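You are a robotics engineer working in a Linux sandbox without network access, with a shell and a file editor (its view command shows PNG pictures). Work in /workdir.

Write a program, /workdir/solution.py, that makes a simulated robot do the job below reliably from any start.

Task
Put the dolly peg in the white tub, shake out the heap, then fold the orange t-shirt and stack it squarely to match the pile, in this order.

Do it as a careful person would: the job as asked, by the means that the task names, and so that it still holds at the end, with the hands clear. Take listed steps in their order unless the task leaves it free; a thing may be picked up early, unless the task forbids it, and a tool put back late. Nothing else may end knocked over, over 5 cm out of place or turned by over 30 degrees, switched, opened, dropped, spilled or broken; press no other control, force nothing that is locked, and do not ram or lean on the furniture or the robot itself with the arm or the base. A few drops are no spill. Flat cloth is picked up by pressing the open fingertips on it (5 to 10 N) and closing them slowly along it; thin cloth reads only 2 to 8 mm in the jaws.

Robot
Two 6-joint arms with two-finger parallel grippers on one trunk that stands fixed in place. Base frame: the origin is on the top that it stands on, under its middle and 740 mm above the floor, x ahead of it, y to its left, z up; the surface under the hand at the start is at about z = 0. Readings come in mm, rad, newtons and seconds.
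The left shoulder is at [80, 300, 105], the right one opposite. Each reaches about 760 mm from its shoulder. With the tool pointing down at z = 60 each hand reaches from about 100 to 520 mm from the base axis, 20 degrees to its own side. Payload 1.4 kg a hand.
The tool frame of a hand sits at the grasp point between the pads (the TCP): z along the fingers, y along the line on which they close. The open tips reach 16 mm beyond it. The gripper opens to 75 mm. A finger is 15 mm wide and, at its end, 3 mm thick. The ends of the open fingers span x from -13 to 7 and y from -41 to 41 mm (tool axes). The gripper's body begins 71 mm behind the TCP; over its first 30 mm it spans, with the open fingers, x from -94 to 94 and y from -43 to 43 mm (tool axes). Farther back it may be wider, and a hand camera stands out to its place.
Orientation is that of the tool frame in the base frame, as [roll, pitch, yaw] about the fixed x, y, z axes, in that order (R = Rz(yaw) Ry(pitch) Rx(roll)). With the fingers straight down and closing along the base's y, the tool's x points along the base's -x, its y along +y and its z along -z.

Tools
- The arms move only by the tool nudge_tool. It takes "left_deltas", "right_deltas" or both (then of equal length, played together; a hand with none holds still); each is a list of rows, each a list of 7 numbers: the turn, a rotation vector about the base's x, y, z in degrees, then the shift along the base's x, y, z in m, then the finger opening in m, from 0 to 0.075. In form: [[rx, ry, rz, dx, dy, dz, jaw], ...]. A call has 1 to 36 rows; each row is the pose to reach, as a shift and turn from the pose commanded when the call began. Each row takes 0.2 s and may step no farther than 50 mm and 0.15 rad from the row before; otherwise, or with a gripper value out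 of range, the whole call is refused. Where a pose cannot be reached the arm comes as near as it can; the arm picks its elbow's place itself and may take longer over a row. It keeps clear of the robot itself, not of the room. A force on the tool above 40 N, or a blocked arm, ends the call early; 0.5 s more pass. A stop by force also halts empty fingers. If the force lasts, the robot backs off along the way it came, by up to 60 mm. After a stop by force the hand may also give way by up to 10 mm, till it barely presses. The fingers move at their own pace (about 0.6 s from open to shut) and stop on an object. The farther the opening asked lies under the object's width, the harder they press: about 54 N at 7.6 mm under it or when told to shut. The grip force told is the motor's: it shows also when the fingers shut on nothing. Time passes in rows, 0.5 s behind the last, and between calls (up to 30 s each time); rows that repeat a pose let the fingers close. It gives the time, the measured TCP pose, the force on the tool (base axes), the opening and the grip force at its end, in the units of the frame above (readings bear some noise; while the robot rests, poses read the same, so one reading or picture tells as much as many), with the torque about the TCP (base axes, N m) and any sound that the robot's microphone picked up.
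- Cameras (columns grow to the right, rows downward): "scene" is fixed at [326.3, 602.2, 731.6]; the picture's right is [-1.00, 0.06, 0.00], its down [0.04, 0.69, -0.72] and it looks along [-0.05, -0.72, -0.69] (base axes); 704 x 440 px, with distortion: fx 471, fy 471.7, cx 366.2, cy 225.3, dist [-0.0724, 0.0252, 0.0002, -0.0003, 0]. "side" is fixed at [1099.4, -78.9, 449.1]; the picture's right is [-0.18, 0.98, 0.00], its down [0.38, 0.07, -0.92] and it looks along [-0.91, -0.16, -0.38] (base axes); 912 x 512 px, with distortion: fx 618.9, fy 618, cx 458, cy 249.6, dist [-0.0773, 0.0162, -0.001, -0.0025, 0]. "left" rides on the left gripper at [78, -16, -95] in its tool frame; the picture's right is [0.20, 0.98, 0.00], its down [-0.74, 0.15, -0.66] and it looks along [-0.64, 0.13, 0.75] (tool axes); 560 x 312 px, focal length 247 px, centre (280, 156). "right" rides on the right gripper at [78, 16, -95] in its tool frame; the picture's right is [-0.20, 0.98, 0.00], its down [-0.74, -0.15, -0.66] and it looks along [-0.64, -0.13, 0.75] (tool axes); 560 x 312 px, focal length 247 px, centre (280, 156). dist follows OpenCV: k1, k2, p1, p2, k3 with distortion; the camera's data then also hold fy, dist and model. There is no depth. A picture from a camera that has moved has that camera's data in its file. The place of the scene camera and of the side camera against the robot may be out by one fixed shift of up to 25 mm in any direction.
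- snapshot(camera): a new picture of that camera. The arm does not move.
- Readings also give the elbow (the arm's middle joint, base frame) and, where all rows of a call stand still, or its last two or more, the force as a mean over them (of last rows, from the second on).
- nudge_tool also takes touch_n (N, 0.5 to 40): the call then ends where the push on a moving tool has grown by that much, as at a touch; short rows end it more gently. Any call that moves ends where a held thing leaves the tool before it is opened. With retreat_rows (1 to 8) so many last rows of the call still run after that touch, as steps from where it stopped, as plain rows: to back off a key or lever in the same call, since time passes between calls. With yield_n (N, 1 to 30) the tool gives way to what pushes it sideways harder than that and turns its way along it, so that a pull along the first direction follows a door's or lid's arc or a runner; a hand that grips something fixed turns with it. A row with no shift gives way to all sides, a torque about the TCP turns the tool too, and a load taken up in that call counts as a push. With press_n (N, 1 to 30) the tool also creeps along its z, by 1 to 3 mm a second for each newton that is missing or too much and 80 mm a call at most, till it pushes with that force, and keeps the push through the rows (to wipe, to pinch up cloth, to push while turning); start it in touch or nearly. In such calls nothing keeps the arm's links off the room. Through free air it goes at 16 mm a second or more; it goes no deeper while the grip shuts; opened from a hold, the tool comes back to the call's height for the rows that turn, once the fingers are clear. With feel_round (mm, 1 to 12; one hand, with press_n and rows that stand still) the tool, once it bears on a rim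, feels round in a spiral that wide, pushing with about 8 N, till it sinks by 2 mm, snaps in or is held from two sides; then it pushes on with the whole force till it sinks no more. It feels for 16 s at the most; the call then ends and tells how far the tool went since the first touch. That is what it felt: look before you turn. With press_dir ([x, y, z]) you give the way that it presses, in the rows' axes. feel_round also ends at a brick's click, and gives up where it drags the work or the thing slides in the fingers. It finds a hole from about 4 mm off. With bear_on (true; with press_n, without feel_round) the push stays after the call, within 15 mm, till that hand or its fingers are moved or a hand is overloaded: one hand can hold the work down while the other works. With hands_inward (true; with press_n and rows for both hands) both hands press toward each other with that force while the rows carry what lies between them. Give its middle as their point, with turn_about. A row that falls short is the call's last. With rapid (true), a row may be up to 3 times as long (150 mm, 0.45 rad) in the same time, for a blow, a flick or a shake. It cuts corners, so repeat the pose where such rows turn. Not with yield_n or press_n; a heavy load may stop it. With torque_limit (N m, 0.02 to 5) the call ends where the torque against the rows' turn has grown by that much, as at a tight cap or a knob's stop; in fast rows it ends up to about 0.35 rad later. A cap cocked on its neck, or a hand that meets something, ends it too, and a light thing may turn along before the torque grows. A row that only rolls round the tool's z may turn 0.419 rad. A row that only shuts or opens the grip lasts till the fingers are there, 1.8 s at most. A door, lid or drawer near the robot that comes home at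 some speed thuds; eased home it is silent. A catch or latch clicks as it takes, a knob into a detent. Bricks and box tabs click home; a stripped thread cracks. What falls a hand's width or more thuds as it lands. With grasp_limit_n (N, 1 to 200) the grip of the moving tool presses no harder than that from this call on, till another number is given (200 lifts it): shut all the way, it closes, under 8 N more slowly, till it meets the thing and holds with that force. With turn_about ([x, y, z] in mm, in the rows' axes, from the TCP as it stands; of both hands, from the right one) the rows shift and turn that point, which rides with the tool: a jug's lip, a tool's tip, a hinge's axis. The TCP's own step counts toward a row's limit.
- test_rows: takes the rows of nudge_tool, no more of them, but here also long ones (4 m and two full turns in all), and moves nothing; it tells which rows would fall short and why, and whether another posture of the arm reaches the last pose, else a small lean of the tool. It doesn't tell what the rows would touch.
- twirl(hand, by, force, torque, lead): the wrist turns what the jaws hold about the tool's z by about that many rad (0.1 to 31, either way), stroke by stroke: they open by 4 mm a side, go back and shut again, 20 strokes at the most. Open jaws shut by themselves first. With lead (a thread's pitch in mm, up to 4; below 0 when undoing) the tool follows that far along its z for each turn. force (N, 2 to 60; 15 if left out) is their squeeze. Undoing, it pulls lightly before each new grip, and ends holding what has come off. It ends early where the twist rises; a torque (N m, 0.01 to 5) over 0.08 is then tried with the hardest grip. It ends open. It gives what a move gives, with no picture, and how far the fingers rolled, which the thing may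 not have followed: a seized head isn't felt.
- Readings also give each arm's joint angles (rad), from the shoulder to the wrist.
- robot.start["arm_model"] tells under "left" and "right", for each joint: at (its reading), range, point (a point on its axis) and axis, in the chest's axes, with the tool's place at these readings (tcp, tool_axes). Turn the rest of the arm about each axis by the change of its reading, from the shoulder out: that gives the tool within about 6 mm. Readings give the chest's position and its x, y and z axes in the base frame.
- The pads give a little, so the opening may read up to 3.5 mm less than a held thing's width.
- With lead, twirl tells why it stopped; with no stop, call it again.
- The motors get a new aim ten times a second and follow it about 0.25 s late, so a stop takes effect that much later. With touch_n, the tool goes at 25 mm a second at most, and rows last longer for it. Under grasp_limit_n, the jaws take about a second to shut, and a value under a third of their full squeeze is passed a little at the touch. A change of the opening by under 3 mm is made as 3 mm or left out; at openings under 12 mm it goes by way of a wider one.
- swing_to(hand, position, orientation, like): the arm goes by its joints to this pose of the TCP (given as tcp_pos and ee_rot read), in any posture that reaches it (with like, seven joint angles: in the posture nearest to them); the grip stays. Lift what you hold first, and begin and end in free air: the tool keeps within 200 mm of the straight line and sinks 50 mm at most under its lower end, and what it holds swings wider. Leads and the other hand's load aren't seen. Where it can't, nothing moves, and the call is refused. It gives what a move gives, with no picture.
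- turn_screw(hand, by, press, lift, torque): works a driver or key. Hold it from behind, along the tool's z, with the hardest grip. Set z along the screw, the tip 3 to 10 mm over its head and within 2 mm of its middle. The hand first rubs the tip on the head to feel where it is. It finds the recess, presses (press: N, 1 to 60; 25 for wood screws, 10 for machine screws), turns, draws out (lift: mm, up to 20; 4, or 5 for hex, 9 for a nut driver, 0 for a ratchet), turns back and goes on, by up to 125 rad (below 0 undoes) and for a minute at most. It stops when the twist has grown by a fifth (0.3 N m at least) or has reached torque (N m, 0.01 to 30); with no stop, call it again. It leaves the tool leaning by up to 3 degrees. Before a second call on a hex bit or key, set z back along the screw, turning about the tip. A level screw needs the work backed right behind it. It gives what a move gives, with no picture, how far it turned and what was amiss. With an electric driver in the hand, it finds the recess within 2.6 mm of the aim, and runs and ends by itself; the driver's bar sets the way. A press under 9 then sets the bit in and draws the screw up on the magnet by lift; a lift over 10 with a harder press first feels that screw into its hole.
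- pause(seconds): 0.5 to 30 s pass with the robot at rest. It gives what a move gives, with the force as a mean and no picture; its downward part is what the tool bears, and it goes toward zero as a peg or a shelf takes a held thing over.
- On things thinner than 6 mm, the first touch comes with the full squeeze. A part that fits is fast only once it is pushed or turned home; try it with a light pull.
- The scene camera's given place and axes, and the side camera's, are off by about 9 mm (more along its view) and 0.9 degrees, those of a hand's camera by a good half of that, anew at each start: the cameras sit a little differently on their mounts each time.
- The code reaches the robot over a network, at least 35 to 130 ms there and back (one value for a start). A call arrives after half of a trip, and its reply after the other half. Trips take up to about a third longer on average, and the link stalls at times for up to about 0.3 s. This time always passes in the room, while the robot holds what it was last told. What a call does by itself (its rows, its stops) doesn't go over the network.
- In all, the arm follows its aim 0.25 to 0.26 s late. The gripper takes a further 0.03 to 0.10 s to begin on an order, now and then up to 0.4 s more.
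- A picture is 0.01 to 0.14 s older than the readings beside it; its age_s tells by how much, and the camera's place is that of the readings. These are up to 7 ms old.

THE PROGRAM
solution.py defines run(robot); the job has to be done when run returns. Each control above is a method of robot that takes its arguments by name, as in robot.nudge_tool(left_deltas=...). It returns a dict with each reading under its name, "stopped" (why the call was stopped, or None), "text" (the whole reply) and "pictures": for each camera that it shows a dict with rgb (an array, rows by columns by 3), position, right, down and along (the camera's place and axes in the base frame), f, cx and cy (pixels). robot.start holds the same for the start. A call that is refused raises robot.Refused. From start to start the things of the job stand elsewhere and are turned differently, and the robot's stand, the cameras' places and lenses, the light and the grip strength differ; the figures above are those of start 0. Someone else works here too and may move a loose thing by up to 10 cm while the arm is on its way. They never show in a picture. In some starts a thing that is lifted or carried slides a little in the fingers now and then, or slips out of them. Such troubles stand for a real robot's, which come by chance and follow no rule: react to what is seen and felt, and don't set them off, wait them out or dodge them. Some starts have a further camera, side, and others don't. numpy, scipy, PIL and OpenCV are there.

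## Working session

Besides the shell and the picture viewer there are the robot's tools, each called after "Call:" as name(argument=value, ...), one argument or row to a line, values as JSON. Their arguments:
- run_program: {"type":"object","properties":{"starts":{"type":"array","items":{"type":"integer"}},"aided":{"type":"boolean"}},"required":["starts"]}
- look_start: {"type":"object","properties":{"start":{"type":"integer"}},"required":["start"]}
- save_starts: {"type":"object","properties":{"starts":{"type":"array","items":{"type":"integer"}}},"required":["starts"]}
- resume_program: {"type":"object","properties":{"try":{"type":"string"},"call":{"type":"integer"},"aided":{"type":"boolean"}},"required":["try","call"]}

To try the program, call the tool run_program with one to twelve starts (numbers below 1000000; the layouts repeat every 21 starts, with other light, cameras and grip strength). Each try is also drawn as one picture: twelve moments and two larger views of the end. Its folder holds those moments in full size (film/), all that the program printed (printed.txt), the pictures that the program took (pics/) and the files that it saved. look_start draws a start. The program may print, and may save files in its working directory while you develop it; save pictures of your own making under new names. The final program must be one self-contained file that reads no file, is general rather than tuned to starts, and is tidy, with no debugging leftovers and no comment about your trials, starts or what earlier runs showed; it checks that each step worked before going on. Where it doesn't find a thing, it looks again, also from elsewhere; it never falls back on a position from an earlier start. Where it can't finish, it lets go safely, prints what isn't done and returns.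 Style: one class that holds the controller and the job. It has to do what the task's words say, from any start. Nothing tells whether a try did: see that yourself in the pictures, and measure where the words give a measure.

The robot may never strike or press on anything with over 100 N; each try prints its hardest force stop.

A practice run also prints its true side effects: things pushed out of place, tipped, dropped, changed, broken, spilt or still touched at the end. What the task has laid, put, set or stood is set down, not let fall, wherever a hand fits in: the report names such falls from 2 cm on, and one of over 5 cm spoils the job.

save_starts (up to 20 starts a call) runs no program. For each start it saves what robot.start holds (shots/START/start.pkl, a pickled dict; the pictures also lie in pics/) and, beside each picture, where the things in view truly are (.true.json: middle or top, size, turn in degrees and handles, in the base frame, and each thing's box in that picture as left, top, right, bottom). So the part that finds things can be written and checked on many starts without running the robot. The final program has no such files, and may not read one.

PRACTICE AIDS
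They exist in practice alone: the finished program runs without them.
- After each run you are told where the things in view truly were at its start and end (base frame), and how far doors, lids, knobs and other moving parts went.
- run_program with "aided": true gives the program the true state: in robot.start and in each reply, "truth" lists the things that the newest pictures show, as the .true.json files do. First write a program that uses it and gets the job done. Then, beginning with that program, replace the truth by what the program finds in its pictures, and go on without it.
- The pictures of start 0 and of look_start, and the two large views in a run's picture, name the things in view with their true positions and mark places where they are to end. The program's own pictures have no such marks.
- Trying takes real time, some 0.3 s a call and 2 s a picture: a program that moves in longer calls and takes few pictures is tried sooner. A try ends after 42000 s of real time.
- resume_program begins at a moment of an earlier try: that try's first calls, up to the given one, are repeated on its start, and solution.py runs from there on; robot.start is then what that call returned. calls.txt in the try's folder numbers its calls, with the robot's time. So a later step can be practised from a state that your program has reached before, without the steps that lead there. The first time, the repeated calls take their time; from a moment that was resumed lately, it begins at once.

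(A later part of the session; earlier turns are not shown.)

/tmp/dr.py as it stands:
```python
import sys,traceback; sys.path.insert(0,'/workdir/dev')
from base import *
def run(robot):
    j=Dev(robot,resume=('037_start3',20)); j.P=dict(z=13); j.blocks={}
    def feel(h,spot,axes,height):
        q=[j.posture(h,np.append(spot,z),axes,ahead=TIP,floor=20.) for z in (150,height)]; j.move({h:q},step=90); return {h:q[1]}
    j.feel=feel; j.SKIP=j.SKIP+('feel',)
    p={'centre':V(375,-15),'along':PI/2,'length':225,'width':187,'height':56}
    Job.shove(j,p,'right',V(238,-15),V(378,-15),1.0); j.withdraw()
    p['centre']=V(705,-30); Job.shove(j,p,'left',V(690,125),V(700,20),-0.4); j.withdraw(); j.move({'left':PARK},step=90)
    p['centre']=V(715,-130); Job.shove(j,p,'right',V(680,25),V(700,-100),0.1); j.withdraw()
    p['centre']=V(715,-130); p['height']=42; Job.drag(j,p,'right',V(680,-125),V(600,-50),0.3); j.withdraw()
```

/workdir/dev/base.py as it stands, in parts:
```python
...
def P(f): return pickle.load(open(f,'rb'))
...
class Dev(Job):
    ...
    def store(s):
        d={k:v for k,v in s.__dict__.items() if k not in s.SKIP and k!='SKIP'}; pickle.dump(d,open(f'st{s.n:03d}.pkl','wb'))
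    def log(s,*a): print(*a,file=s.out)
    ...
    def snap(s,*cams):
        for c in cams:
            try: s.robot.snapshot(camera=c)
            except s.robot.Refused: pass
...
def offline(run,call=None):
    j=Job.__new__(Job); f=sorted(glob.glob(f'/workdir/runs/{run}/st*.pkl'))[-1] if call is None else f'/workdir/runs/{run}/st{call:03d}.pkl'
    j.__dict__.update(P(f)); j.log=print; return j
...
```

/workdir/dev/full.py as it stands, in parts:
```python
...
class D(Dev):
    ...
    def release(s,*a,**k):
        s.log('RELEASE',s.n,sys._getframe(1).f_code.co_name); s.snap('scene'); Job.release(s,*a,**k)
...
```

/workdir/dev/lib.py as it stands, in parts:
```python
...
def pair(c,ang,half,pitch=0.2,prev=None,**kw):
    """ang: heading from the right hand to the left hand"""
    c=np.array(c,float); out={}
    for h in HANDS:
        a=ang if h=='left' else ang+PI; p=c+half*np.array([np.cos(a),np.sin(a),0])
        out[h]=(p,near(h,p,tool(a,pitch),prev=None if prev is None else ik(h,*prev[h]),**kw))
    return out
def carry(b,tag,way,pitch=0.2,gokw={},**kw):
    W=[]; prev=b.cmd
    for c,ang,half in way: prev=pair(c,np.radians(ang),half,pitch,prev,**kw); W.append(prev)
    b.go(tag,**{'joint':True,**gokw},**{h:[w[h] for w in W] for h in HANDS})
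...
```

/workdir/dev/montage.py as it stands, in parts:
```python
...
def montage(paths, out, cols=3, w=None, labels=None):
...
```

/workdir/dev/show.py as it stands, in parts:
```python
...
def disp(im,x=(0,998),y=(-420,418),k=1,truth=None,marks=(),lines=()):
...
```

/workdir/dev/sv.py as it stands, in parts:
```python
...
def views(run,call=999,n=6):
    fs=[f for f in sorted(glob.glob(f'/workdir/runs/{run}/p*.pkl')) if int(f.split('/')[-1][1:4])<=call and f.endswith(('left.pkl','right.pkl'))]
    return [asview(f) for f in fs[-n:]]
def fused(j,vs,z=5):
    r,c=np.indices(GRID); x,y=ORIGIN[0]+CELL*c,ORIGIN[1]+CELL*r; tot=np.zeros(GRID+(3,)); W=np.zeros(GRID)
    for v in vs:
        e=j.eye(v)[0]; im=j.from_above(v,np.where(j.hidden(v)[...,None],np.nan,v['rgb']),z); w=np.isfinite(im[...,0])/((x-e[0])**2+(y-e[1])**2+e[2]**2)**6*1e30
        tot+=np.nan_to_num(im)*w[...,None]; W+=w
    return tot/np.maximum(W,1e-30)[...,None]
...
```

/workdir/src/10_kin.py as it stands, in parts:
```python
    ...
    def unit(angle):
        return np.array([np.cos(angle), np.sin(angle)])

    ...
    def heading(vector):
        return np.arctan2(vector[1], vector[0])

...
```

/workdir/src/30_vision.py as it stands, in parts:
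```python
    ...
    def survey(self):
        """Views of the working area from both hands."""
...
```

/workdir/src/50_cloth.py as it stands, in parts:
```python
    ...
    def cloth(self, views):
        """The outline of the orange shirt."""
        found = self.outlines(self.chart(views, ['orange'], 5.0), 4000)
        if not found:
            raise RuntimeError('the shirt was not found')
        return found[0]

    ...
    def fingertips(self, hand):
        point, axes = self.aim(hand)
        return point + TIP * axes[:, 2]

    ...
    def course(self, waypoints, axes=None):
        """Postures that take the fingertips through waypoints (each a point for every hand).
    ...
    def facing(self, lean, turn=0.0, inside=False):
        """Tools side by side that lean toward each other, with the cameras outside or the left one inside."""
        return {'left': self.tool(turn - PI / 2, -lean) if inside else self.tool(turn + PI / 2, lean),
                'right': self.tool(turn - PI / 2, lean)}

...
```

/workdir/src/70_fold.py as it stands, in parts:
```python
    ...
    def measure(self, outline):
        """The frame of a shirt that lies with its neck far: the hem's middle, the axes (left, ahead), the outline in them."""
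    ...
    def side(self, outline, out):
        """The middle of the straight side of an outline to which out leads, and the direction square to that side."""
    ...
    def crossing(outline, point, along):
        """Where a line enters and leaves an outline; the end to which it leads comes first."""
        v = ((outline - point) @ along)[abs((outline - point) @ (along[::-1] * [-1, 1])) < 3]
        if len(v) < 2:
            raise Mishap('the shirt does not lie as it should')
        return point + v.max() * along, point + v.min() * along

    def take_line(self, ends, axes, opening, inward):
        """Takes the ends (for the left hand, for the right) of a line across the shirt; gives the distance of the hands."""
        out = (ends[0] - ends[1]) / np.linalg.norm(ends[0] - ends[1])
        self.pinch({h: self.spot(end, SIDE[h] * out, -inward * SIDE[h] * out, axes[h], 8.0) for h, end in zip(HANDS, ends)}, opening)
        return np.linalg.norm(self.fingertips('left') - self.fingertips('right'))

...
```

View /workdir/view/b.png

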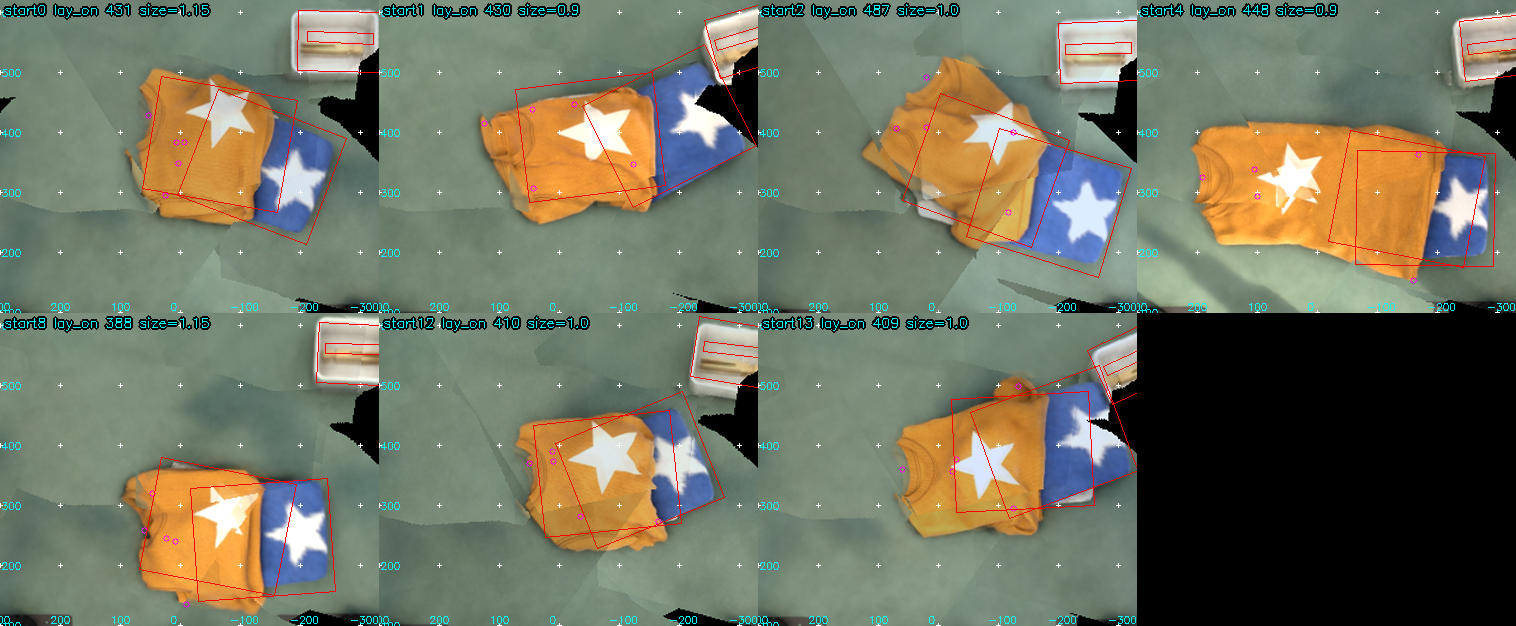

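View /workdir/view/a.png

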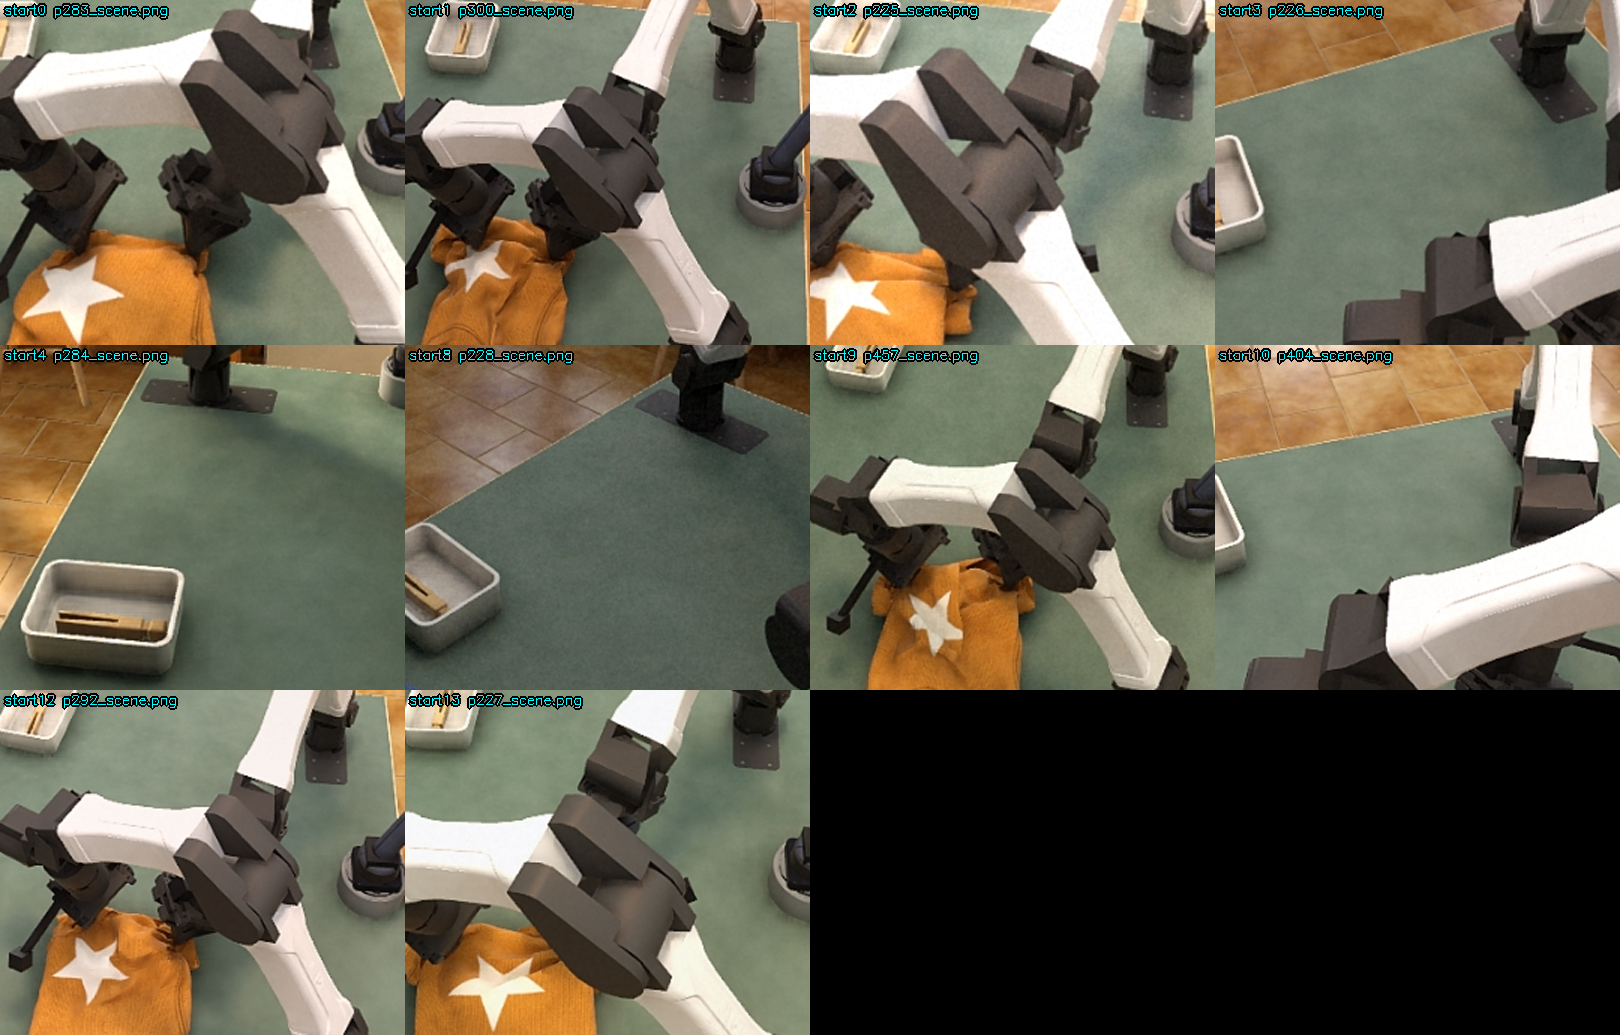

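```bash
cd /workdir; ls runs/031_start0 | grep -v -E '^(st|p)[0-9]' ; ls runs/032_start1 | grep -v -E '^(st|p)[0-9]'; ls runs/035_start0 | head; for r in 028 029 030 031; do for d in runs/${r}_*; do echo $d $(grep -oE '^\[[0-9]+\] [a-z_<]+' $d/log.txt | awk '{print $2}' | tr '<' '\n' | sort -u | tr '\n' ' ' | cut -c1-250); break; done; done
```

```text
calls.txt
dyn.pkl
film.png
log.txt
printed.txt
solution.py
calls.txt
dyn.pkl
film.png
log.txt
printed.txt
solution.py
runs/028_start0 calibrate
runs/029_start0 calibrate settle touch_down
runs/030_start0 calibrate settle touch_down
runs/031_start0 calibrate drag look_at_pile move_pile rise search touch_down
```

View /workdir/runs/031_start0/film.png

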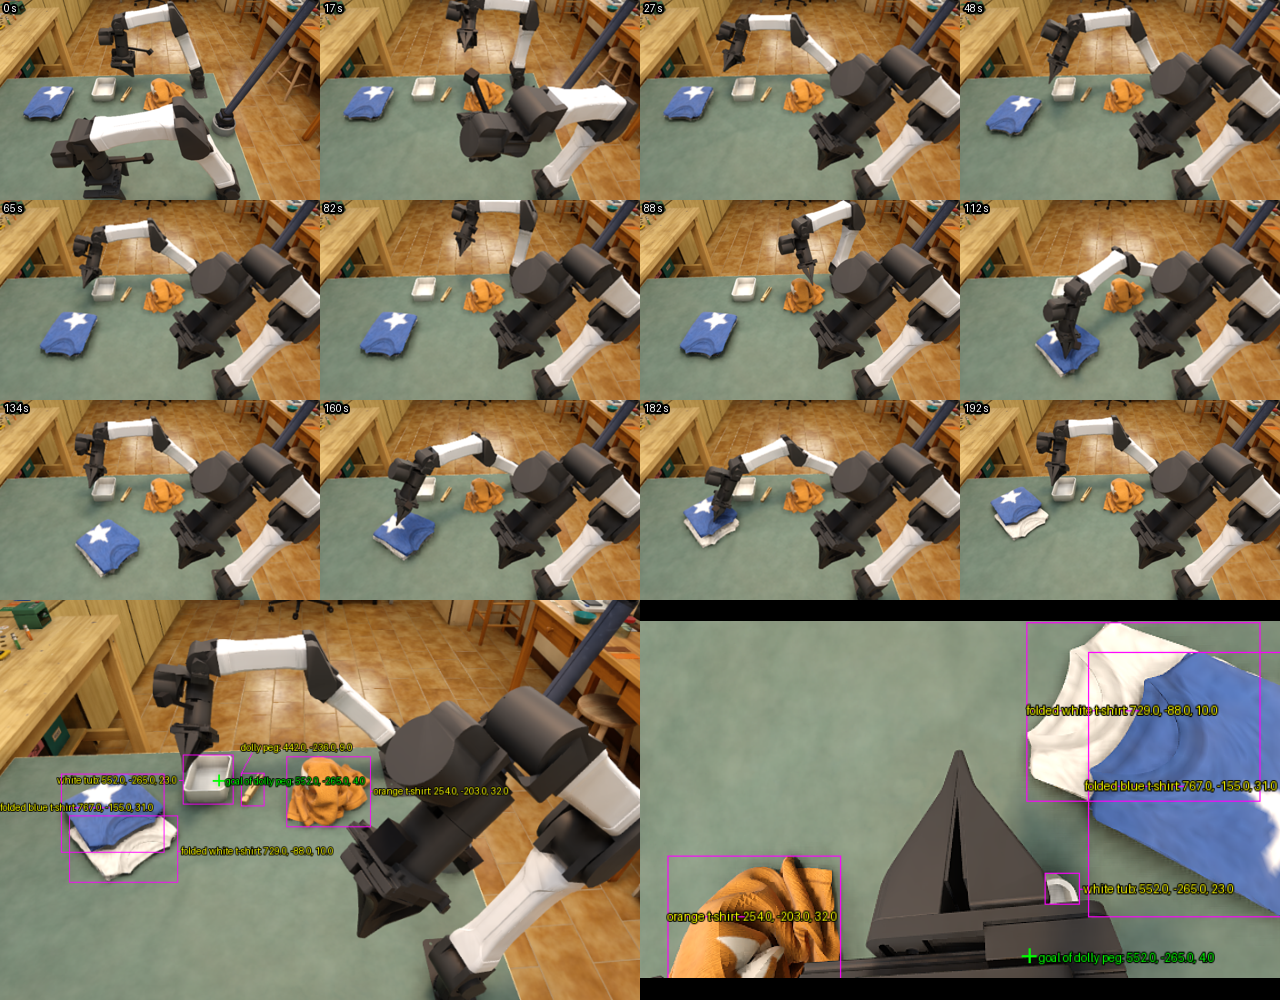

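```bash
cd /workdir; for r in 012 013 014 015 016 017 018 019 020 021 022 023 024 025 026 027 032; do for d in runs/${r}_*; do echo $d $(wc -l < $d/solution.py) $(grep -oE '^\[[0-9]+\] [a-z_<]+' $d/log.txt | awk '{print $2}' | tr '<' '\n' | sort -u | grep -v -E 'calibrate|settle|touch_down|rise|search|survey|set_jaws|stretch|shake$|pinch|release' | tr '\n' ' ' | cut -c1-160); break; done; done; cat runs/022_start1/solution.py | head -60; ls runs/035_start0 -la | head -8
```

```text
runs/012_start2 28
runs/013_start1 15 put_peg_in_tub take_peg
runs/014_start0 15 carry g press put_peg_in_tub shake_out take_peg
runs/015_start0 16 press put_peg_in_tub shake_out spread take_peg
runs/016_start1 12 fold_side
runs/017_start1 12 fold_side press turn_over
runs/018_start1 22 wedge
runs/019_start1 10 fold_in fold_sides look press turn_over
runs/020_start1 18 fold_hem fold_in look press turn_over
runs/021_start1 22
runs/022_start1 34 press
runs/023_start0 35
runs/024_start1 22 press
runs/025_start0 12 change_hands hang press put_down put_peg_in_tub shake_out spread take_heap take_hem take_peg take_tips
runs/026_start0 12 hang press put_peg_in_tub shake_out spread take_crosswise take_heap take_peg unwind
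runs/027_start0 20 drag look_at_pile move_pile
runs/032_start1 17 fold fold_side look_at_pile press turn_over
import sys; sys.path.insert(0,'/workdir/dev')
from base import *
def level(az,pitch,roll):
    "fingers toward az, pitched down; roll 0: camera below, +90deg: camera to the left"
    return Job.euler('ZYZ',az,PI/2+pitch,roll)
def run(robot):
    j=Dev(robot,('020_start1',211))
    try:
        j.move({'right':PARK},step=90)
        ahead=j.unit(0.12); left=j.unit(0.12+PI/2); tip=V(345,105)
        s=j.spot('left',tip,-ahead,17*ahead,ahead,-0.35*left)
        j.pinch({'left':s},50.0); j.snap('side')
        p=j.fingertips('left')
        j.carry(j.course([{'left':p+V(50,0,90)},{'left':p+V(70,0,180)},{'left':V(430,100,265)}],{'left':j.tool(PI/2,0.5)}),hold=2)
        j.snap('side','scene')
        R=level(PI/2,-0.3,0); t=V(430,100,265)+V(0,-32,-42)
        w=j.course([{'right':t-150*R[:,2]}],{'right':R}); j.move(w,{'right':75.},step=70,hold=1); j.log(j.aim('right')[1]); j.view('right'); j.snap('side')
        w=j.course([{'right':t-70*R[:,2]},{'right':t}],{'right':R}); j.move(w,hold=1); j.log(j.aim('right')[1]); j.view('right'); j.snap('side')
        j.set_jaws({'right':0.}); j.set_jaws({'left':40.})
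        j.move(j.shifted({'left':V(0,60,60)})); j.snap('side','scene')
        j.move({'left':PARK},step=90)
        c=V(761,-186); yaw=np.radians(28); out=j.unit(yaw); col=j.unit(yaw+PI/2)
        def at(s,z): return {'right':np.append(c+s*col-25*out,z)}
        j.carry(j.course([{'right':V(560,20,290)},at(125,265)],[{'right':level(1.0,-0.1,0)},{'right':level(yaw,-0.1,0.2)}]),hold=2); j.snap('side','scene')
        way=[(90,225,0.0,0.4),(20,150,0.1,0.8),(-45,90,0.2,1.3),(-82,62,0.3,1.57)]
        w=j.course([at(s,z) for s,z,_,_ in way],[{'right':level(yaw,p,r)} for _,_,p,r in way])
        j.carry({'right':w['right'][:2]},step=25); j.snap('side','scene')
        j.carry({'right':w['right'][2:]},step=25,hold=1); j.log(j.aim('right')[1]); j.snap('side','scene')
        j.set_jaws({'right':22.})
        z=j.aim('right')[1][:,2]
        j.move(j.shifted({'right':-100*V(z[0],z[1],0)+15*UP}),step=25); j.rise(['right']); j.snap('side','scene')
        j.move({'right':j.overlook('right',V(700,-190),330,(280,110))},{'right':0.},step=90,hold=3); j.view('right')
    except RuntimeError as e: print(e); j.snap('scene','side')
    j.store()
total 44
drwxr-xr-x   2 agent agent 28672 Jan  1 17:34 .
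drwxr-xr-x 207 agent agent 12288 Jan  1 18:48 ..
```

```bash
cd /workdir; cat runs/032_start1/solution.py runs/020_start1/solution.py; python3 - <<'E'
import cv2,numpy as np
ims=[cv2.imread(f'/workdir/runs/{r}_start1/film.png')[600:] for r in ('017','019','020','032')]
cv2.imwrite('/workdir/view/a.png',cv2.resize(np.vstack(ims),None,fx=0.75,fy=0.75,interpolation=cv2.INTER_AREA))
E
```

```text
import sys,traceback; sys.path.insert(0,'/workdir/dev')
from base import *
class D(Dev):
    def check_fold(s,shirt,far):
        s.log('FRAME',far,I(shirt['origin']),shirt['axes'][1])
        for h in HANDS: s.view(h)
        s.snap('side')
    def lay_on(s,p,span):
        s.log('LAY',p,span); s.snap('side'); Job.lay_on(s,p,span); s.tell('laid')
def run(robot):
    j=D(robot,('015_start1',150))
    try:
        j.survey(); j.move({'left':PARK},step=90); j.search('tub',j.find_tub); home=j.look_at_pile(j.search('pile',j.find_pile)); j.blocks['pile']=home; j.log('HOME',home)
        o=j.fold(j.cloth(j.survey()),home)
        j.stack(o,home); j.tell('end')
    except Exception as e: print(j.n,repr(e)); j.log(traceback.format_exc()); j.snap('scene','side')
    j.store()
import sys; sys.path.insert(0,'/workdir/dev')
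from base import *
def run(robot):
    j=Dev(robot,('015_start1',150)); j.LOSS=8; j.SWING=0.7
    def look(s=None):
        o=j.cloth(j.survey())
        if s is None: s=j.measure(o)
        else: s['u'],s['v']=s['axes']@(o-s['origin']).T
        j.log('shirt',j.n,I(s['origin']),s['axes'][1],s['width'],s['length'],[(v,I([j.edge(s,k,v) for k in (1,-1)])) for v in (60,150,250,350) if (abs(s['v']-v)<4).any()]); return s
    try:
        s=look()
        for hand,other in (HANDS[::-1],HANDS):
            j.move({other:PARK},step=90)
            u,v=SIDE[hand]*s['u'],s['v']; k=np.where(v>250,u+0.5*v,0).argmax()
            j.fold_in(s,hand,u[k],v[k],92,0.5); s=look(s)
        j.fold_hem(s,226); j.survey(); j.snap('side')
    except RuntimeError as e: print(e); j.snap('scene','side')
    j.store()
```

View /workdir/view/a.png

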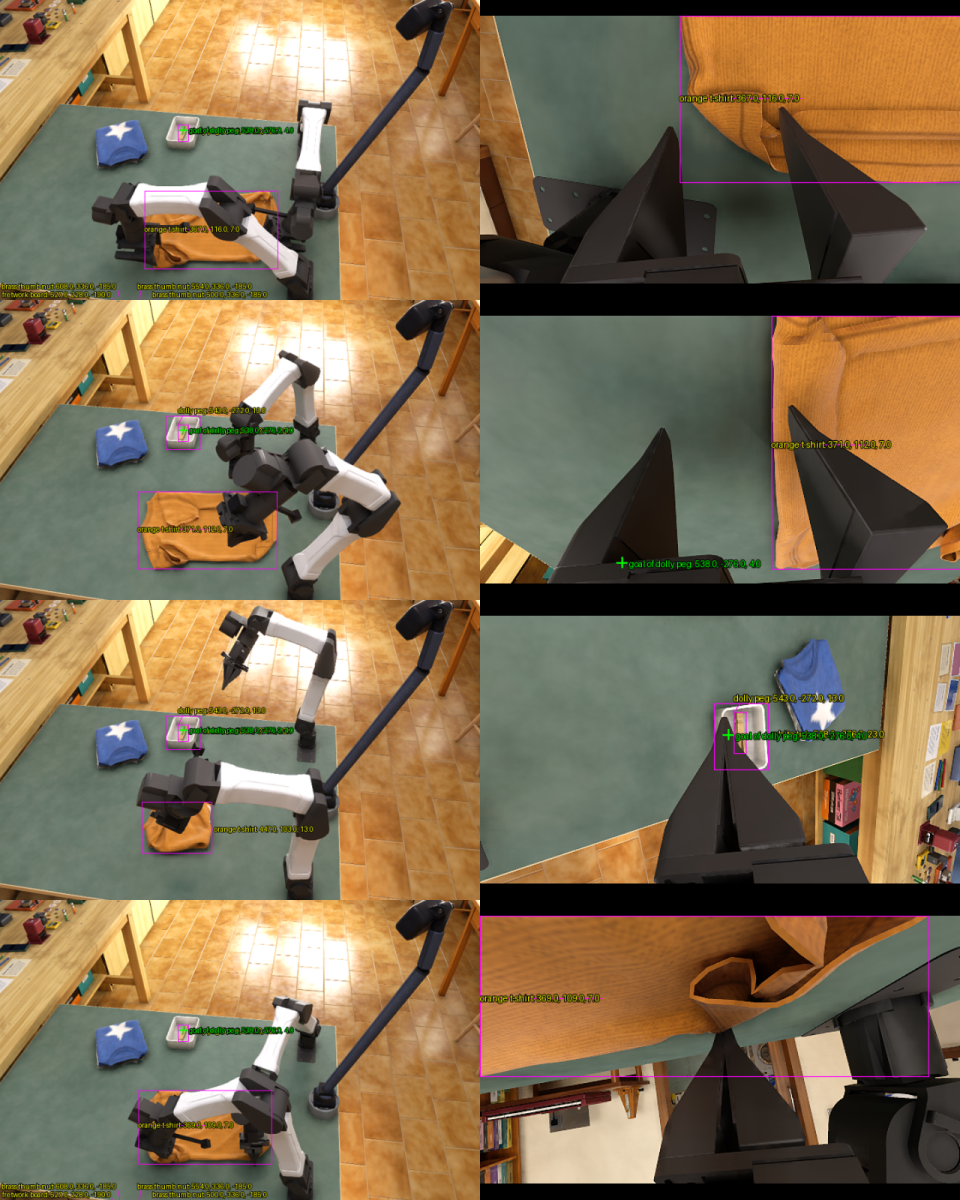

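```bash
cd /workdir; for k in 0 2 3 8 10 13 12 1 4; do echo $k $(ls runs/042_start$k/*side.png 2>/dev/null | wc -l); done; grep -n -E 'LOOK|RELEASE' runs/042_start2/log.txt | head -14; sed -n '/^LOOK 190/,/^LOOK 237/p' runs/042_start2/log.txt | grep -v snapshot | cut -c1-190 | head -60; cat dev/dr.py dev/dry.py
```

```text
0 35
2 40
3 13
8 35
10 22
13 33
12 34
1 20
4 37
43:LOOK 75 flatten
81:RELEASE 112 shake_out
88:LOOK 125 flatten
105:RELEASE 140 spread
112:LOOK 153 flatten
118:LOOK 163 attempt
136:RELEASE 178 tuck_left
143:LOOK 191 attempt
154:RELEASE 201 tuck_right
161:LOOK 214 attempt
172:RELEASE 224 pleat
179:LOOK 237 stack
369:LOOK 461 attempt
382:RELEASE 472 lay_on
import sys,traceback; sys.path.insert(0,'/workdir/dev')
from full import *
def rect(x0,x1,y0,y1): return np.float32(np.concatenate([np.linspace(a,b,150) for a,b in (((x0,y0),(x0,y1)),((x0,y1),(x1,y1)),((x1,y1),(x1,y0)),((x1,y0),(x0,y0)))]))
def run(robot):
    j=Dev(robot); j.P=dict(DEFAULT); j.P.update(eval('dict('+os.environ.get('PP','')+')')); j.move(SURVEY[0],step=90)
    W=os.environ.get('W','1234')
    if '1' in W: j.tuck_left(rect(160,595,-112,202)); j.withdraw(); j.move(SURVEY[0],step=90)
    if '2' in W: j.tuck_right(rect(275,620,-90,345)); j.withdraw(); j.move(SURVEY[0],step=90)
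    if '3' in W: j.pleat(rect(280,470,-90,345),234); j.withdraw(); j.move(SURVEY[0],step=90)
    if '4' in W: p=j.blocks['pile']={'centre':V(375,-28),'along':PI/2,'length':225,'width':187,'height':42}; j.lay_on(rect(280,470,111,345),p); j.withdraw(); j.move(SURVEY[0],step=90)
"""dry.py start run call: mock with refind switched off; reports arm gaps"""
import sys; sys.path.insert(0,'/workdir/dev')
from mock import *
import base
base.Dev.refind=lambda s,h,p,z:None
base.Dev.stretch=lambda s:(lambda d:290 if d<300 else 490)(s.place('left')[1]-s.place('right')[1])
note=base.Dev.note
import numpy as np
def pathgap(s,c):
    n=len(next(iter(c.values()))); return min(s.gap(*[s.balls(h,np.array(c[h][i])+s.error[h][:6] if h in c else s.goal[h]) for h in HANDS]) for i in range(n)), min(s.headroom(s.balls(h,np.array(c[h])+s.error[h][:6])[:,1:13],RADII[1:13]).min() for h in c), min((lambda b:s.gap(b[:,:13],b[:,-3:],PADDED,RADII[-3:]).min())(s.balls(h,np.array(c[h])+s.error[h][:6])) for h in c)
def n2(s,c):
    note(s,c); s.log('      gap',I(pathgap(s,c)),*[I(100*s.aim(h)[1][:,2])+I(100*s.aim(h)[1][:,0]) for h in c])
base.Dev.note=n2
k=sys.argv[1]; d=f'/tmp/mock_start{k}'; os.makedirs(d,exist_ok=True); os.chdir(d)
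m=Mock(int(k)%21,(sys.argv[2],int(sys.argv[3])) if len(sys.argv)>3 else None); runpy.run_path(os.environ.get('SOL','/workdir/solution.py'))['run'](m)
import re; print(re.sub(r' e\([^)]*\) F\([^)]*\)| w=[\d.]+| t=\S+','',open('log.txt').read().replace('\n      gap',' gap')))
```

```bash
cd /workdir; cat > dev/exp.py <<'E'
"""helpers for resumed experiments"""
import sys,traceback; sys.path.insert(0,'/workdir/dev')
from base import *
class E(Dev):
    def look(s,label=''):
        v=Job.survey(s); s.log('LOOK',s.n,label); s.shot(label); s.shirt(); return s.cloth(v)
    def shot(s,label=''):
        s.snap('side'); s.log('SHOT',s.n,label)
    def go(s,f):
        try: f(s)
        except Exception as e: print(s.n,repr(e)); s.log(traceback.format_exc()); s.shot('error')
        s.store()
E
cat > dev/xv.py <<'E'
"""xv.py [run]: top views of LOOKs and side crops of SHOTs of the newest run"""
import sys; sys.path.insert(0,'/workdir/dev')
from sv import *
import re
runs=sys.argv[1:] or [sorted(os.listdir('/workdir/runs'))[-1]]; ims=[];labs=[]
X=eval(os.environ.get('X','(100,660)')); Y=eval(os.environ.get('Y','(-240,360)')); x0,y0,x1,y1=eval(os.environ.get('B','(330,120,790,500)')); H=int(os.environ.get('H',300))
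for r in runs:
  d='/workdir/runs/'+r; last=''
  for l in open(d+'/log.txt'):
    m=re.match(r'(LOOK|SHOT) (\d+) ?(.*)',l)
    if not m: continue
    c=int(m[2]); skip=last=='LOOK' and not os.environ.get('A'); last=m[1]
    if m[1]=='LOOK':
        f=glob.glob(f'{d}/p{c+1:03d}_side.pkl'); im=disp(fused(offline(r,c),views(r,c,6),float(os.environ.get('Z',8))),X,Y,2*H/(X[1]-X[0]+2),P(f[0])['truth'] if f else None)
    else:
        im=cv2.imread(f'{d}/p{c:03d}_side.png')
        if im is None or skip: continue
        k=H/(y1-y0); im=cv2.resize(im[y0:y1,x0:x1],None,fx=k,fy=k,interpolation=cv2.INTER_AREA)
    ims.append(im); labs.append(f'{r[:3]} {c} {m[3]}')
montage(ims,'/workdir/view/a.png',min(len(ims),int(os.environ.get('C',4))),None,labs)
E
cat > solution.py <<'E'
import sys; sys.path.insert(0,'/workdir/dev')
from exp import *
def halve(j,o):
    shirt=j.measure(o); left,ahead=shirt['axes']
    ends=j.crossing(o,shirt['origin']+(shirt['length']-228)*ahead,left)
    span=j.take_line(ends,j.facing(0.25,j.heading(ahead)),42.,24.)
    j.carry(j.course([j.pair(370,120,span+4),j.pair(380,280,span+4)],j.facing(0.3)),hold=3); j.shot('hung')
    way=((420,245),(365,170),(295,95),(235,45),(195,22),(165,8))
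    j.carry(j.course([j.pair(x,z,span+6) for x,z in way],j.facing(0.3)),step=35); j.release(30.)
def main(j):
    o=j.cloth(j.survey()) if 'mock' not in os.getcwd() else rect(150,580,-112,202)
    halve(j,o)
    o=j.look('halved') if 'mock' not in os.getcwd() else rect(150,380,-112,202)
    middle,near=j.side(o,j.unit(PI)); ahead=-near; left=j.unit(j.heading(ahead)+PI/2)
    e=j.crossing(o,middle+30*ahead,left); centre=(e[0]+e[1])/2; j.log('width',np.linalg.norm(e[0]-e[1]))
    ends=j.crossing(o,centre+97*left,ahead); turn=j.heading(ahead)-PI/2
    span=j.take_line(ends,j.facing(0.2,turn,True),42.,22.); j.log('span',span)
    mid=np.mean([j.fingertips(h)[:2] for h in HANDS],0)
    j.carry(j.course([j.pair(mid[0],100,span,mid[1]-20,turn),j.pair(mid[0]+20,250,span,mid[1]-60,turn),j.pair(340,350,span+4,45,turn/2),j.pair(440,350,span+6,45,0)],
        [j.facing(0.3,t,True) for t in (turn,turn,turn/2,0)]),hold=3); j.shot('hung')
    f=lambda way:j.carry(j.course([j.pair(x,z,span+6,45) for x,z in way],j.facing(0.3,0,True)),step=30,hold=1)
    f(((480,325),(540,260),(560,225))); j.shot('a')
    f(((545,195),(490,160))); j.shot('b')
    f(((430,95),(385,50),(350,16))); j.shot('c')
    j.release(32.)
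    if 'mock' not in os.getcwd(): j.look('folded')
def rect(x0,x1,y0,y1): return np.float32(np.concatenate([np.linspace(a,b,150) for a,b in (((x0,y0),(x0,y1)),((x0,y1),(x1,y1)),((x1,y1),(x1,y0)),((x1,y0),(x0,y0)))]))
def run(robot): E(robot,('042_start2',153) if 'mock' not in os.getcwd() else None).go(main)
E
python3 dev/dry.py 3 2>/dev/null | cut -c1-200
```

```text
[1] send<pinch  |l (351,177,62) |r (351,-87,67) gap (87,100,67) (0,-25,-97)(0,97,-25) (0,25,-97)(0,-97,-25)
[2] send<pinch  |l (351,178,42) |r (350,-88,41) gap (89,100,142) (0,-25,-97)(0,97,-25) (0,25,-97)(0,-97,-25)
[3] send<pinch  |l (340,183,1) |r (338,-97,-1) gap (90,100,133) (-3,-23,-97)(-1,97,-23) (-3,22,-97)(-1,-97,-22)
[4] send<pinch  |l (342,182,-15) |r (341,-95,-21) gap (97,100,129) (-3,-23,-97)(-1,97,-23) (-3,22,-97)(-1,-97,-22)
[5] send<pinch  |l (342,182,-15) |r (341,-95,-21) gap (97,100,129) (-3,-23,-97)(-1,97,-23) (-3,22,-97)(-1,-97,-22)
[6] send<pinch  |l (351,178,49) |r (350,-88,50) gap (91,100,137) (0,-25,-97)(0,97,-25) (0,25,-97)(0,-97,-25)
[7] send<halve  |l (366,188,300) |r (371,-105,301) gap (102,100,151) (37,-41,-83)(8,91,-41) (32,45,-83)(6,-89,-46)
SHOT 8 hung
[9] send<halve  |l (169,185,21) |r (167,-95,22) gap (99,100,-2) (-11,-26,-96)(3,96,-27) (-3,29,-96)(0,-96,-29)
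[10] send<release  |l (169,185,21) |r (167,-95,22) gap (99,100,-2) (-11,-26,-96)(3,96,-27) (-3,29,-96)(0,-96,-29)
[11] send<release  |l (166,188,95) |r (165,-98,96) gap (95,100,5) (-11,-26,-96)(3,96,-27) (-3,29,-96)(0,-96,-29)
width 314.0
[12] send<pinch  |l (359,144,60) |r (170,143,61) gap (-4,100,1) (-15,-25,-96)(-75,-61,28) (2,28,-96)(-100,5,0)
[13] send<pinch  |l (360,143,50) |r (171,138,49) gap (31,100,162) (-8,-17,-98)(-82,-55,16) (3,-1,-100)(-100,1,-3)
[14] send<pinch  |l (358,148,-1) |r (178,133,-8) gap (34,100,160) (-7,-2,-100)(-87,-49,7) (3,-3,-100)(-100,-1,-3)
[15] send<pinch  |l (357,149,-21) |r (177,131,-36) gap (36,100,156) (-7,-2,-100)(-87,-49,7) (3,-3,-100)(-100,-1,-3)
[16] send<pinch  |l (357,149,-21) |r (177,131,-36) gap (36,100,156) (-7,-2,-100)(-87,-49,7) (3,-3,-100)(-100,-1,-3)
[17] send<pinch  |l (360,142,51) |r (171,142,53) gap (33,100,163) (-8,-7,-99)(-82,-56,11) (2,3,-100)(-100,5,-2)
span 185.87134506075262
[18] send<main  |l (427,154,357) |r (439,-55,364) gap (-3,100,115) (47,-46,-75)(-8,-87,48) (55,52,-65)(8,-81,-58)
SHOT 19 hung
[20] send<<lambda>  |l (555,148,237) |r (562,-61,234) gap (87,100,202) (33,-42,-84)(-1,-90,45) (46,50,-73)(12,-85,-51)
SHOT 21 a
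[22] send<<lambda>  |l (478,147,174) |r (478,-56,165) gap (47,100,189) (11,-30,-95)(2,-95,30) (18,40,-90)(4,-91,-40)
SHOT 23 b
[24] send<<lambda>  |l (352,144,32) |r (352,-54,32) gap (33,100,131) (-9,-34,-94)(3,-94,34) (-7,27,-96)(1,-96,-27)
SHOT 25 c
[26] send<release  |l (352,144,32) |r (352,-54,32) gap (39,100,131) (-9,-34,-94)(3,-94,34) (-7,27,-96)(1,-96,-27)
[27] send<release  |l (350,144,105) |r (349,-57,106) gap (39,100,136) (-9,-34,-94)(3,-94,34) (-7,27,-96)(1,-96,-27)
```

```bash
cd /workdir; cat > solution.py <<'E'
import sys; sys.path.insert(0,'/workdir/dev')
from exp import *
M='mock' in os.getcwd()
def halve(j,o):
    shirt=j.measure(o); left,ahead=shirt['axes']
    ends=j.crossing(o,shirt['origin']+(shirt['length']-228)*ahead,left)
    span=j.take_line(ends,j.facing(0.25,j.heading(ahead)),42.,24.)+5
    way=((370,45,120,0),(370,45,285,0),(365,60,285,.5),(360,80,285,1.0),(355,120,280,1.5))
    j.carry(j.course([j.pair(x,z,span,y,t) for x,y,z,t in way],[j.facing(0.3,t) for *_,t in way]),hold=3); j.shot('hung')
    way=((150,245),(95,170),(25,95),(-35,45),(-75,22),(-100,8))
    j.carry(j.course([j.pair(355,z,span,y,1.55) for y,z in way],j.facing(0.3,1.55)),step=35); j.release(30.)
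def main(j):
    o=j.cloth(j.survey()) if not M else rect(150,580,-112,202)
    halve(j,o)
    o=j.look('halved') if not M else rect(198,512,-110,120)
    middle,out=j.side(o,j.unit(-PI/2)); ahead=-out; left=j.unit(j.heading(ahead)+PI/2)
    e=j.crossing(o,middle+30*ahead,left); centre=(e[0]+e[1])/2; j.log('width',np.linalg.norm(e[0]-e[1]))
    ends=j.crossing(o,centre+97*left,ahead); turn=j.heading(ahead)-PI/2
    span=j.take_line(ends,j.facing(0.3,turn),42.,22.)+5; j.log('span',span)
    f=lambda way,**k:j.carry(j.course([j.pair(x,z,span,15) for x,z in way],j.facing(0.35)),step=30,hold=2)
    f(((300,100),(380,260),(440,350))); j.shot('hung')
    f(((480,325),(540,260),(560,225))); j.shot('a')
    f(((545,195),(490,160))); j.shot('b')
    f(((430,95),(385,50),(350,16))); j.shot('c')
    j.release(32.)
    if not M: j.look('folded')
def rect(x0,x1,y0,y1): return np.float32(np.concatenate([np.linspace(a,b,150) for a,b in (((x0,y0),(x0,y1)),((x0,y1),(x1,y1)),((x1,y1),(x1,y0)),((x1,y0),(x0,y0)))]))
def run(robot): E(robot,('042_start2',153) if not M else None).go(main)
E
python3 dev/dry.py 3 2>/dev/null | cut -c1-100
```

```text
[1] send<pinch  |l (351,177,62) |r (351,-87,67) gap (87,100,67) (0,-25,-97)(0,97,-25) (0,25,-97)(0,-
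[2] send<pinch  |l (351,178,42) |r (350,-88,41) gap (89,100,142) (0,-25,-97)(0,97,-25) (0,25,-97)(0,
[3] send<pinch  |l (340,183,1) |r (338,-97,-1) gap (90,100,133) (-3,-23,-97)(-1,97,-23) (-3,22,-97)(
[4] send<pinch  |l (342,182,-15) |r (341,-95,-21) gap (97,100,129) (-3,-23,-97)(-1,97,-23) (-3,22,-9
[5] send<pinch  |l (342,182,-15) |r (341,-95,-21) gap (97,100,129) (-3,-23,-97)(-1,97,-23) (-3,22,-9
[6] send<pinch  |l (351,178,49) |r (350,-88,50) gap (91,100,137) (0,-25,-97)(0,97,-25) (0,25,-97)(0,
[7] send<halve  |l (208,141,289) |r (486,109,295) gap (103,100,47) (44,-37,-82)(-86,6,-50) (30,69,-6
SHOT 8 hung
[9] send<halve  |l (209,-93,20) |r (494,-109,27) gap (37,100,101) (30,-27,-92)(-95,-5,-29) (7,13,-99
[10] send<release  |l (209,-93,20) |r (494,-109,27) gap (43,100,153) (30,-27,-92)(-95,-5,-29) (7,13,
[11] send<release  |l (214,-93,98) |r (487,-106,99) gap (33,100,155) (32,-37,-87)(-95,-10,-31) (12,1
width 314.0
[12] send<pinch  |l (258,103,62) |r (255,-90,62) gap (2,100,66) (0,-36,-93)(2,93,-36) (0,33,-94)(0,-
[13] send<pinch  |l (258,103,42) |r (254,-90,42) gap (37,100,89) (0,-36,-93)(2,93,-36) (0,33,-94)(0,
[14] send<pinch  |l (243,124,1) |r (241,-110,1) gap (39,100,77) (-3,-32,-95)(1,95,-32) (-3,29,-96)(-
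[15] send<pinch  |l (252,116,-15) |r (248,-103,-14) gap (52,100,87) (-3,-32,-95)(1,95,-32) (-3,30,-9
[16] send<pinch  |l (252,116,-15) |r (248,-103,-14) gap (52,100,87) (-3,-32,-95)(1,95,-32) (-3,30,-9
[17] send<pinch  |l (258,103,48) |r (254,-90,48) gap (39,100,88) (0,-36,-93)(2,93,-36) (0,33,-94)(0,
span 190.99999999999994
[18] send<<lambda>  |l (435,119,360) |r (432,-90,357) gap (43,100,104) (48,-58,-66)(14,79,-59) (47,5
SHOT 19 hung
[20] send<<lambda>  |l (559,116,227) |r (563,-90,237) gap (83,100,203) (43,-46,-77)(10,88,-47) (43,5
SHOT 21 a
[22] send<<lambda>  |l (476,115,175) |r (479,-91,174) gap (62,100,192) (15,-40,-90)(0,91,-41) (15,41
SHOT 23 b
[24] send<<lambda>  |l (352,115,32) |r (352,-85,32) gap (31,100,149) (-7,-33,-94)(1,94,-33) (-6,32,-
SHOT 25 c
[26] send<release  |l (352,115,32) |r (352,-85,32) gap (39,100,149) (-7,-33,-94)(1,94,-33) (-6,32,-9
[27] send<release  |l (349,117,105) |r (349,-87,105) gap (39,100,154) (-7,-33,-94)(1,94,-33) (-6,32,
```

Call:
resume_program(
  try="042_start2",
  call=153,
  aided=true,
)

```text
start 2: the program ran to its end; ended at 283 s after 62 calls; force stops 0; side effects: none; picture: runs/043_start2/film.png
truly, at the start (base frame, mm): dolly peg middle [447.0, -257.0, 9.0], turned -1.0 degrees; dolly tub top [536.0, -271.0, 4.0], turned 1.0 degrees; orange t-shirt middle [254.0, -203.0, 32.0], its own corners (two of the hem, then the upper outer ends) [[250.0, -124.0, 1.0], [259.0, -196.0, 1.0], [156.0, -252.0, 1.0], [331.0, -148.0, 1.0]], the middle of its top edge [232.0, -287.0, 5.0], 21% lying open; white tub middle [536.0, -271.0, 23.0], turned 1.0 degrees; folded blue t-shirt middle [763.0, -242.0, 31.0], turned 20.0 degrees; folded white t-shirt middle [769.0, -239.0, 10.0], turned 17.0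 degrees
truly, at the end (base frame, mm): dolly peg middle [540.0, -264.0, 13.0], turned 0.0 degrees; dolly tub top [536.0, -271.0, 4.0], turned 1.0 degrees; orange t-shirt middle [447.0, -3.0, 14.0], its own corners (two of the hem, then the upper outer ends) [[460.0, -32.0, 7.0], [476.0, -38.0, 2.0], [479.0, 51.0, 7.0], [429.0, -8.0, 2.0]], the middle of its top edge [424.0, 140.0, 2.0], 38% lying open; white tub middle [536.0, -271.0, 23.0], turned 1.0 degrees
```

```bash
cd /workdir; grep -v -E 'snapshot|survey|travel|rise' runs/043_start2/log.txt | cut -c1-150 | tail -45; B='(250,20,750,480)' H=360 python3 dev/xv.py
```

```text
[163] pinch<take_line t=209/10  |l (353,179,67) e(0,-1,-3) F(1,0,2) w=75.0 |r (342,-100,67) e(3,0,-3) F(1,0,1) w=75.0
    refind left (354,200) (0,-14)
    refind right (339,-120) (-1,0)
[166] pinch<take_line t=211/12  |l (354,165,50) e(1,-1,-1) F(1,1,1) w=42.0 |r (343,-100,50) e(4,0,-1) F(1,-1,1) w=42.0
[167] pinch<take_line t=213/18  |l (352,166,24) e(6,-4,15) F(1,0,13) w=42.0 |r (339,-102,22) e(7,3,13) F(2,0,11) w=42.0
[168] pinch<take_line t=214/24  |l (351,167,26) e(5,-3,11) F(-1,2,2) w=42.0 |r (339,-102,22) e(7,3,11) F(-1,-1,6) w=42.0
[169] pinch<take_line t=221/66  |l (350,167,26) e(4,-2,11) F(-2,0,0) w=3.4 |r (337,-104,22) e(5,1,11) F(0,0,5) w=3.9
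[170] pinch<take_line t=221/70  |l (349,167,37) e(-4,1,-3) F(1,0,-2) w=3.4 |r (340,-102,34) e(1,-2,-6) F(-1,-1,-2) w=3.9
[171] halve<main t=227/98  |l (213,140,292) e(-3,5,-2) F(2,-1,3) w=3.4 |r (480,99,296) e(-2,-1,6) F(0,1,2) w=3.9
SHOT 172 hung
[173] halve<main t=232/128  |l (221,-97,33) e(3,-4,11) F(0,6,2) w=3.4 |r (484,-103,25) e(-2,2,1) F(3,3,3) w=3.9
[174] release<halve t=233/136  |l (220,-103,37) e(2,-10,14) F(0,3,3) w=30.2 |r (487,-105,24) e(2,-1,0) F(3,3,1) w=29.7
[175] release<halve t=234/145  |l (217,-93,87) e(-2,0,-1) F(0,1,-1) w=30.2 |r (487,-103,87) e(1,2,-2) F(-1,0,0) w=29.7
LOOK 185 halved
SHOT 186 halved
    own (224,45,2) (495,45,1) (578,17,11) (147,4,11) neck (352,115,2) open 0.51 top 30.0 box (204,-100,8) (503,-112,13) (584,21,9) (138,10,2)
width 320.0
[187] pinch<take_line t=247/156  |l (262,89,66) e(1,1,-3) F(1,0,0) w=74.8 |r (263,-98,70) e(2,-1,-1) F(0,0,2) w=75.0
    refind left (261,102) (4,-14)
    refind right (261,-114) (0,10)
[190] pinch<take_line t=249/159  |l (267,74,48) e(2,0,-1) F(0,-1,2) w=41.7 |r (263,-89,49) e(1,1,0) F(2,2,1) w=42.3
[191] pinch<take_line t=250/170  |l (266,71,26) e(9,-15,21) F(-1,1,14) w=41.7 |r (260,-92,23) e(7,8,16) F(0,1,16) w=42.3
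[192] pinch<take_line t=251/175  |l (266,74,28) e(9,-12,14) F(-1,-1,2) w=41.7 |r (260,-91,24) e(6,8,11) F(-2,0,3) w=42.3
[193] pinch<take_line t=258/245  |l (268,77,28) e(11,-8,14) F(0,-1,0) w=3.9 |r (262,-93,25) e(8,7,12) F(-1,1,2) w=3.9
[194] pinch<take_line t=259/253  |l (267,76,36) e(1,2,-3) F(0,-1,-2) w=3.9 |r (264,-90,37) e(3,-1,-2) F(-1,1,-2) w=3.9
span 152.75517767152752
[195] <lambda><main t=264/290  |l (431,100,362) e(-1,0,2) F(-1,-1,1) w=3.9 |r (427,-73,355) e(-5,-2,-5) F(-4,-2,-6) w=3.6
SHOT 196 hung
[197] <lambda><main t=266/316  |l (559,94,230) e(6,-5,-7) F(6,-1,2) w=3.9 |r (551,-70,231) e(-2,0,-6) F(-7,-3,-4) w=3.6
SHOT 198 a
[199] <lambda><main t=269/335  |l (485,98,166) e(-3,-1,-8) F(7,-3,2) w=3.9 |r (486,-70,177) e(-2,-1,3) F(4,1,2) w=3.6
SHOT 200 b
[201] <lambda><main t=272/368  |l (349,98,30) e(-2,-1,0) F(4,-1,2) w=3.9 |r (352,-67,31) e(1,2,1) F(4,1,2) w=3.6
SHOT 202 c
[203] release<main t=274/381  |l (349,97,31) e(-2,-2,1) F(4,-1,2) w=31.6 |r (351,-68,29) e(0,1,-2) F(3,2,1) w=31.6
[204] release<main t=275/389  |l (353,96,96) e(1,-3,1) F(0,0,-1) w=31.9 |r (355,-67,94) e(4,2,-1) F(0,0,-2) w=31.6
LOOK 214 folded
SHOT 215 folded
    own (460,-32,7) (476,-38,2) (479,51,7) (429,-8,2) neck (424,140,2) open 0.38 top 49.0 box (548,-113,1) (556,116,8) (373,152,5) (323,-80,14)
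```

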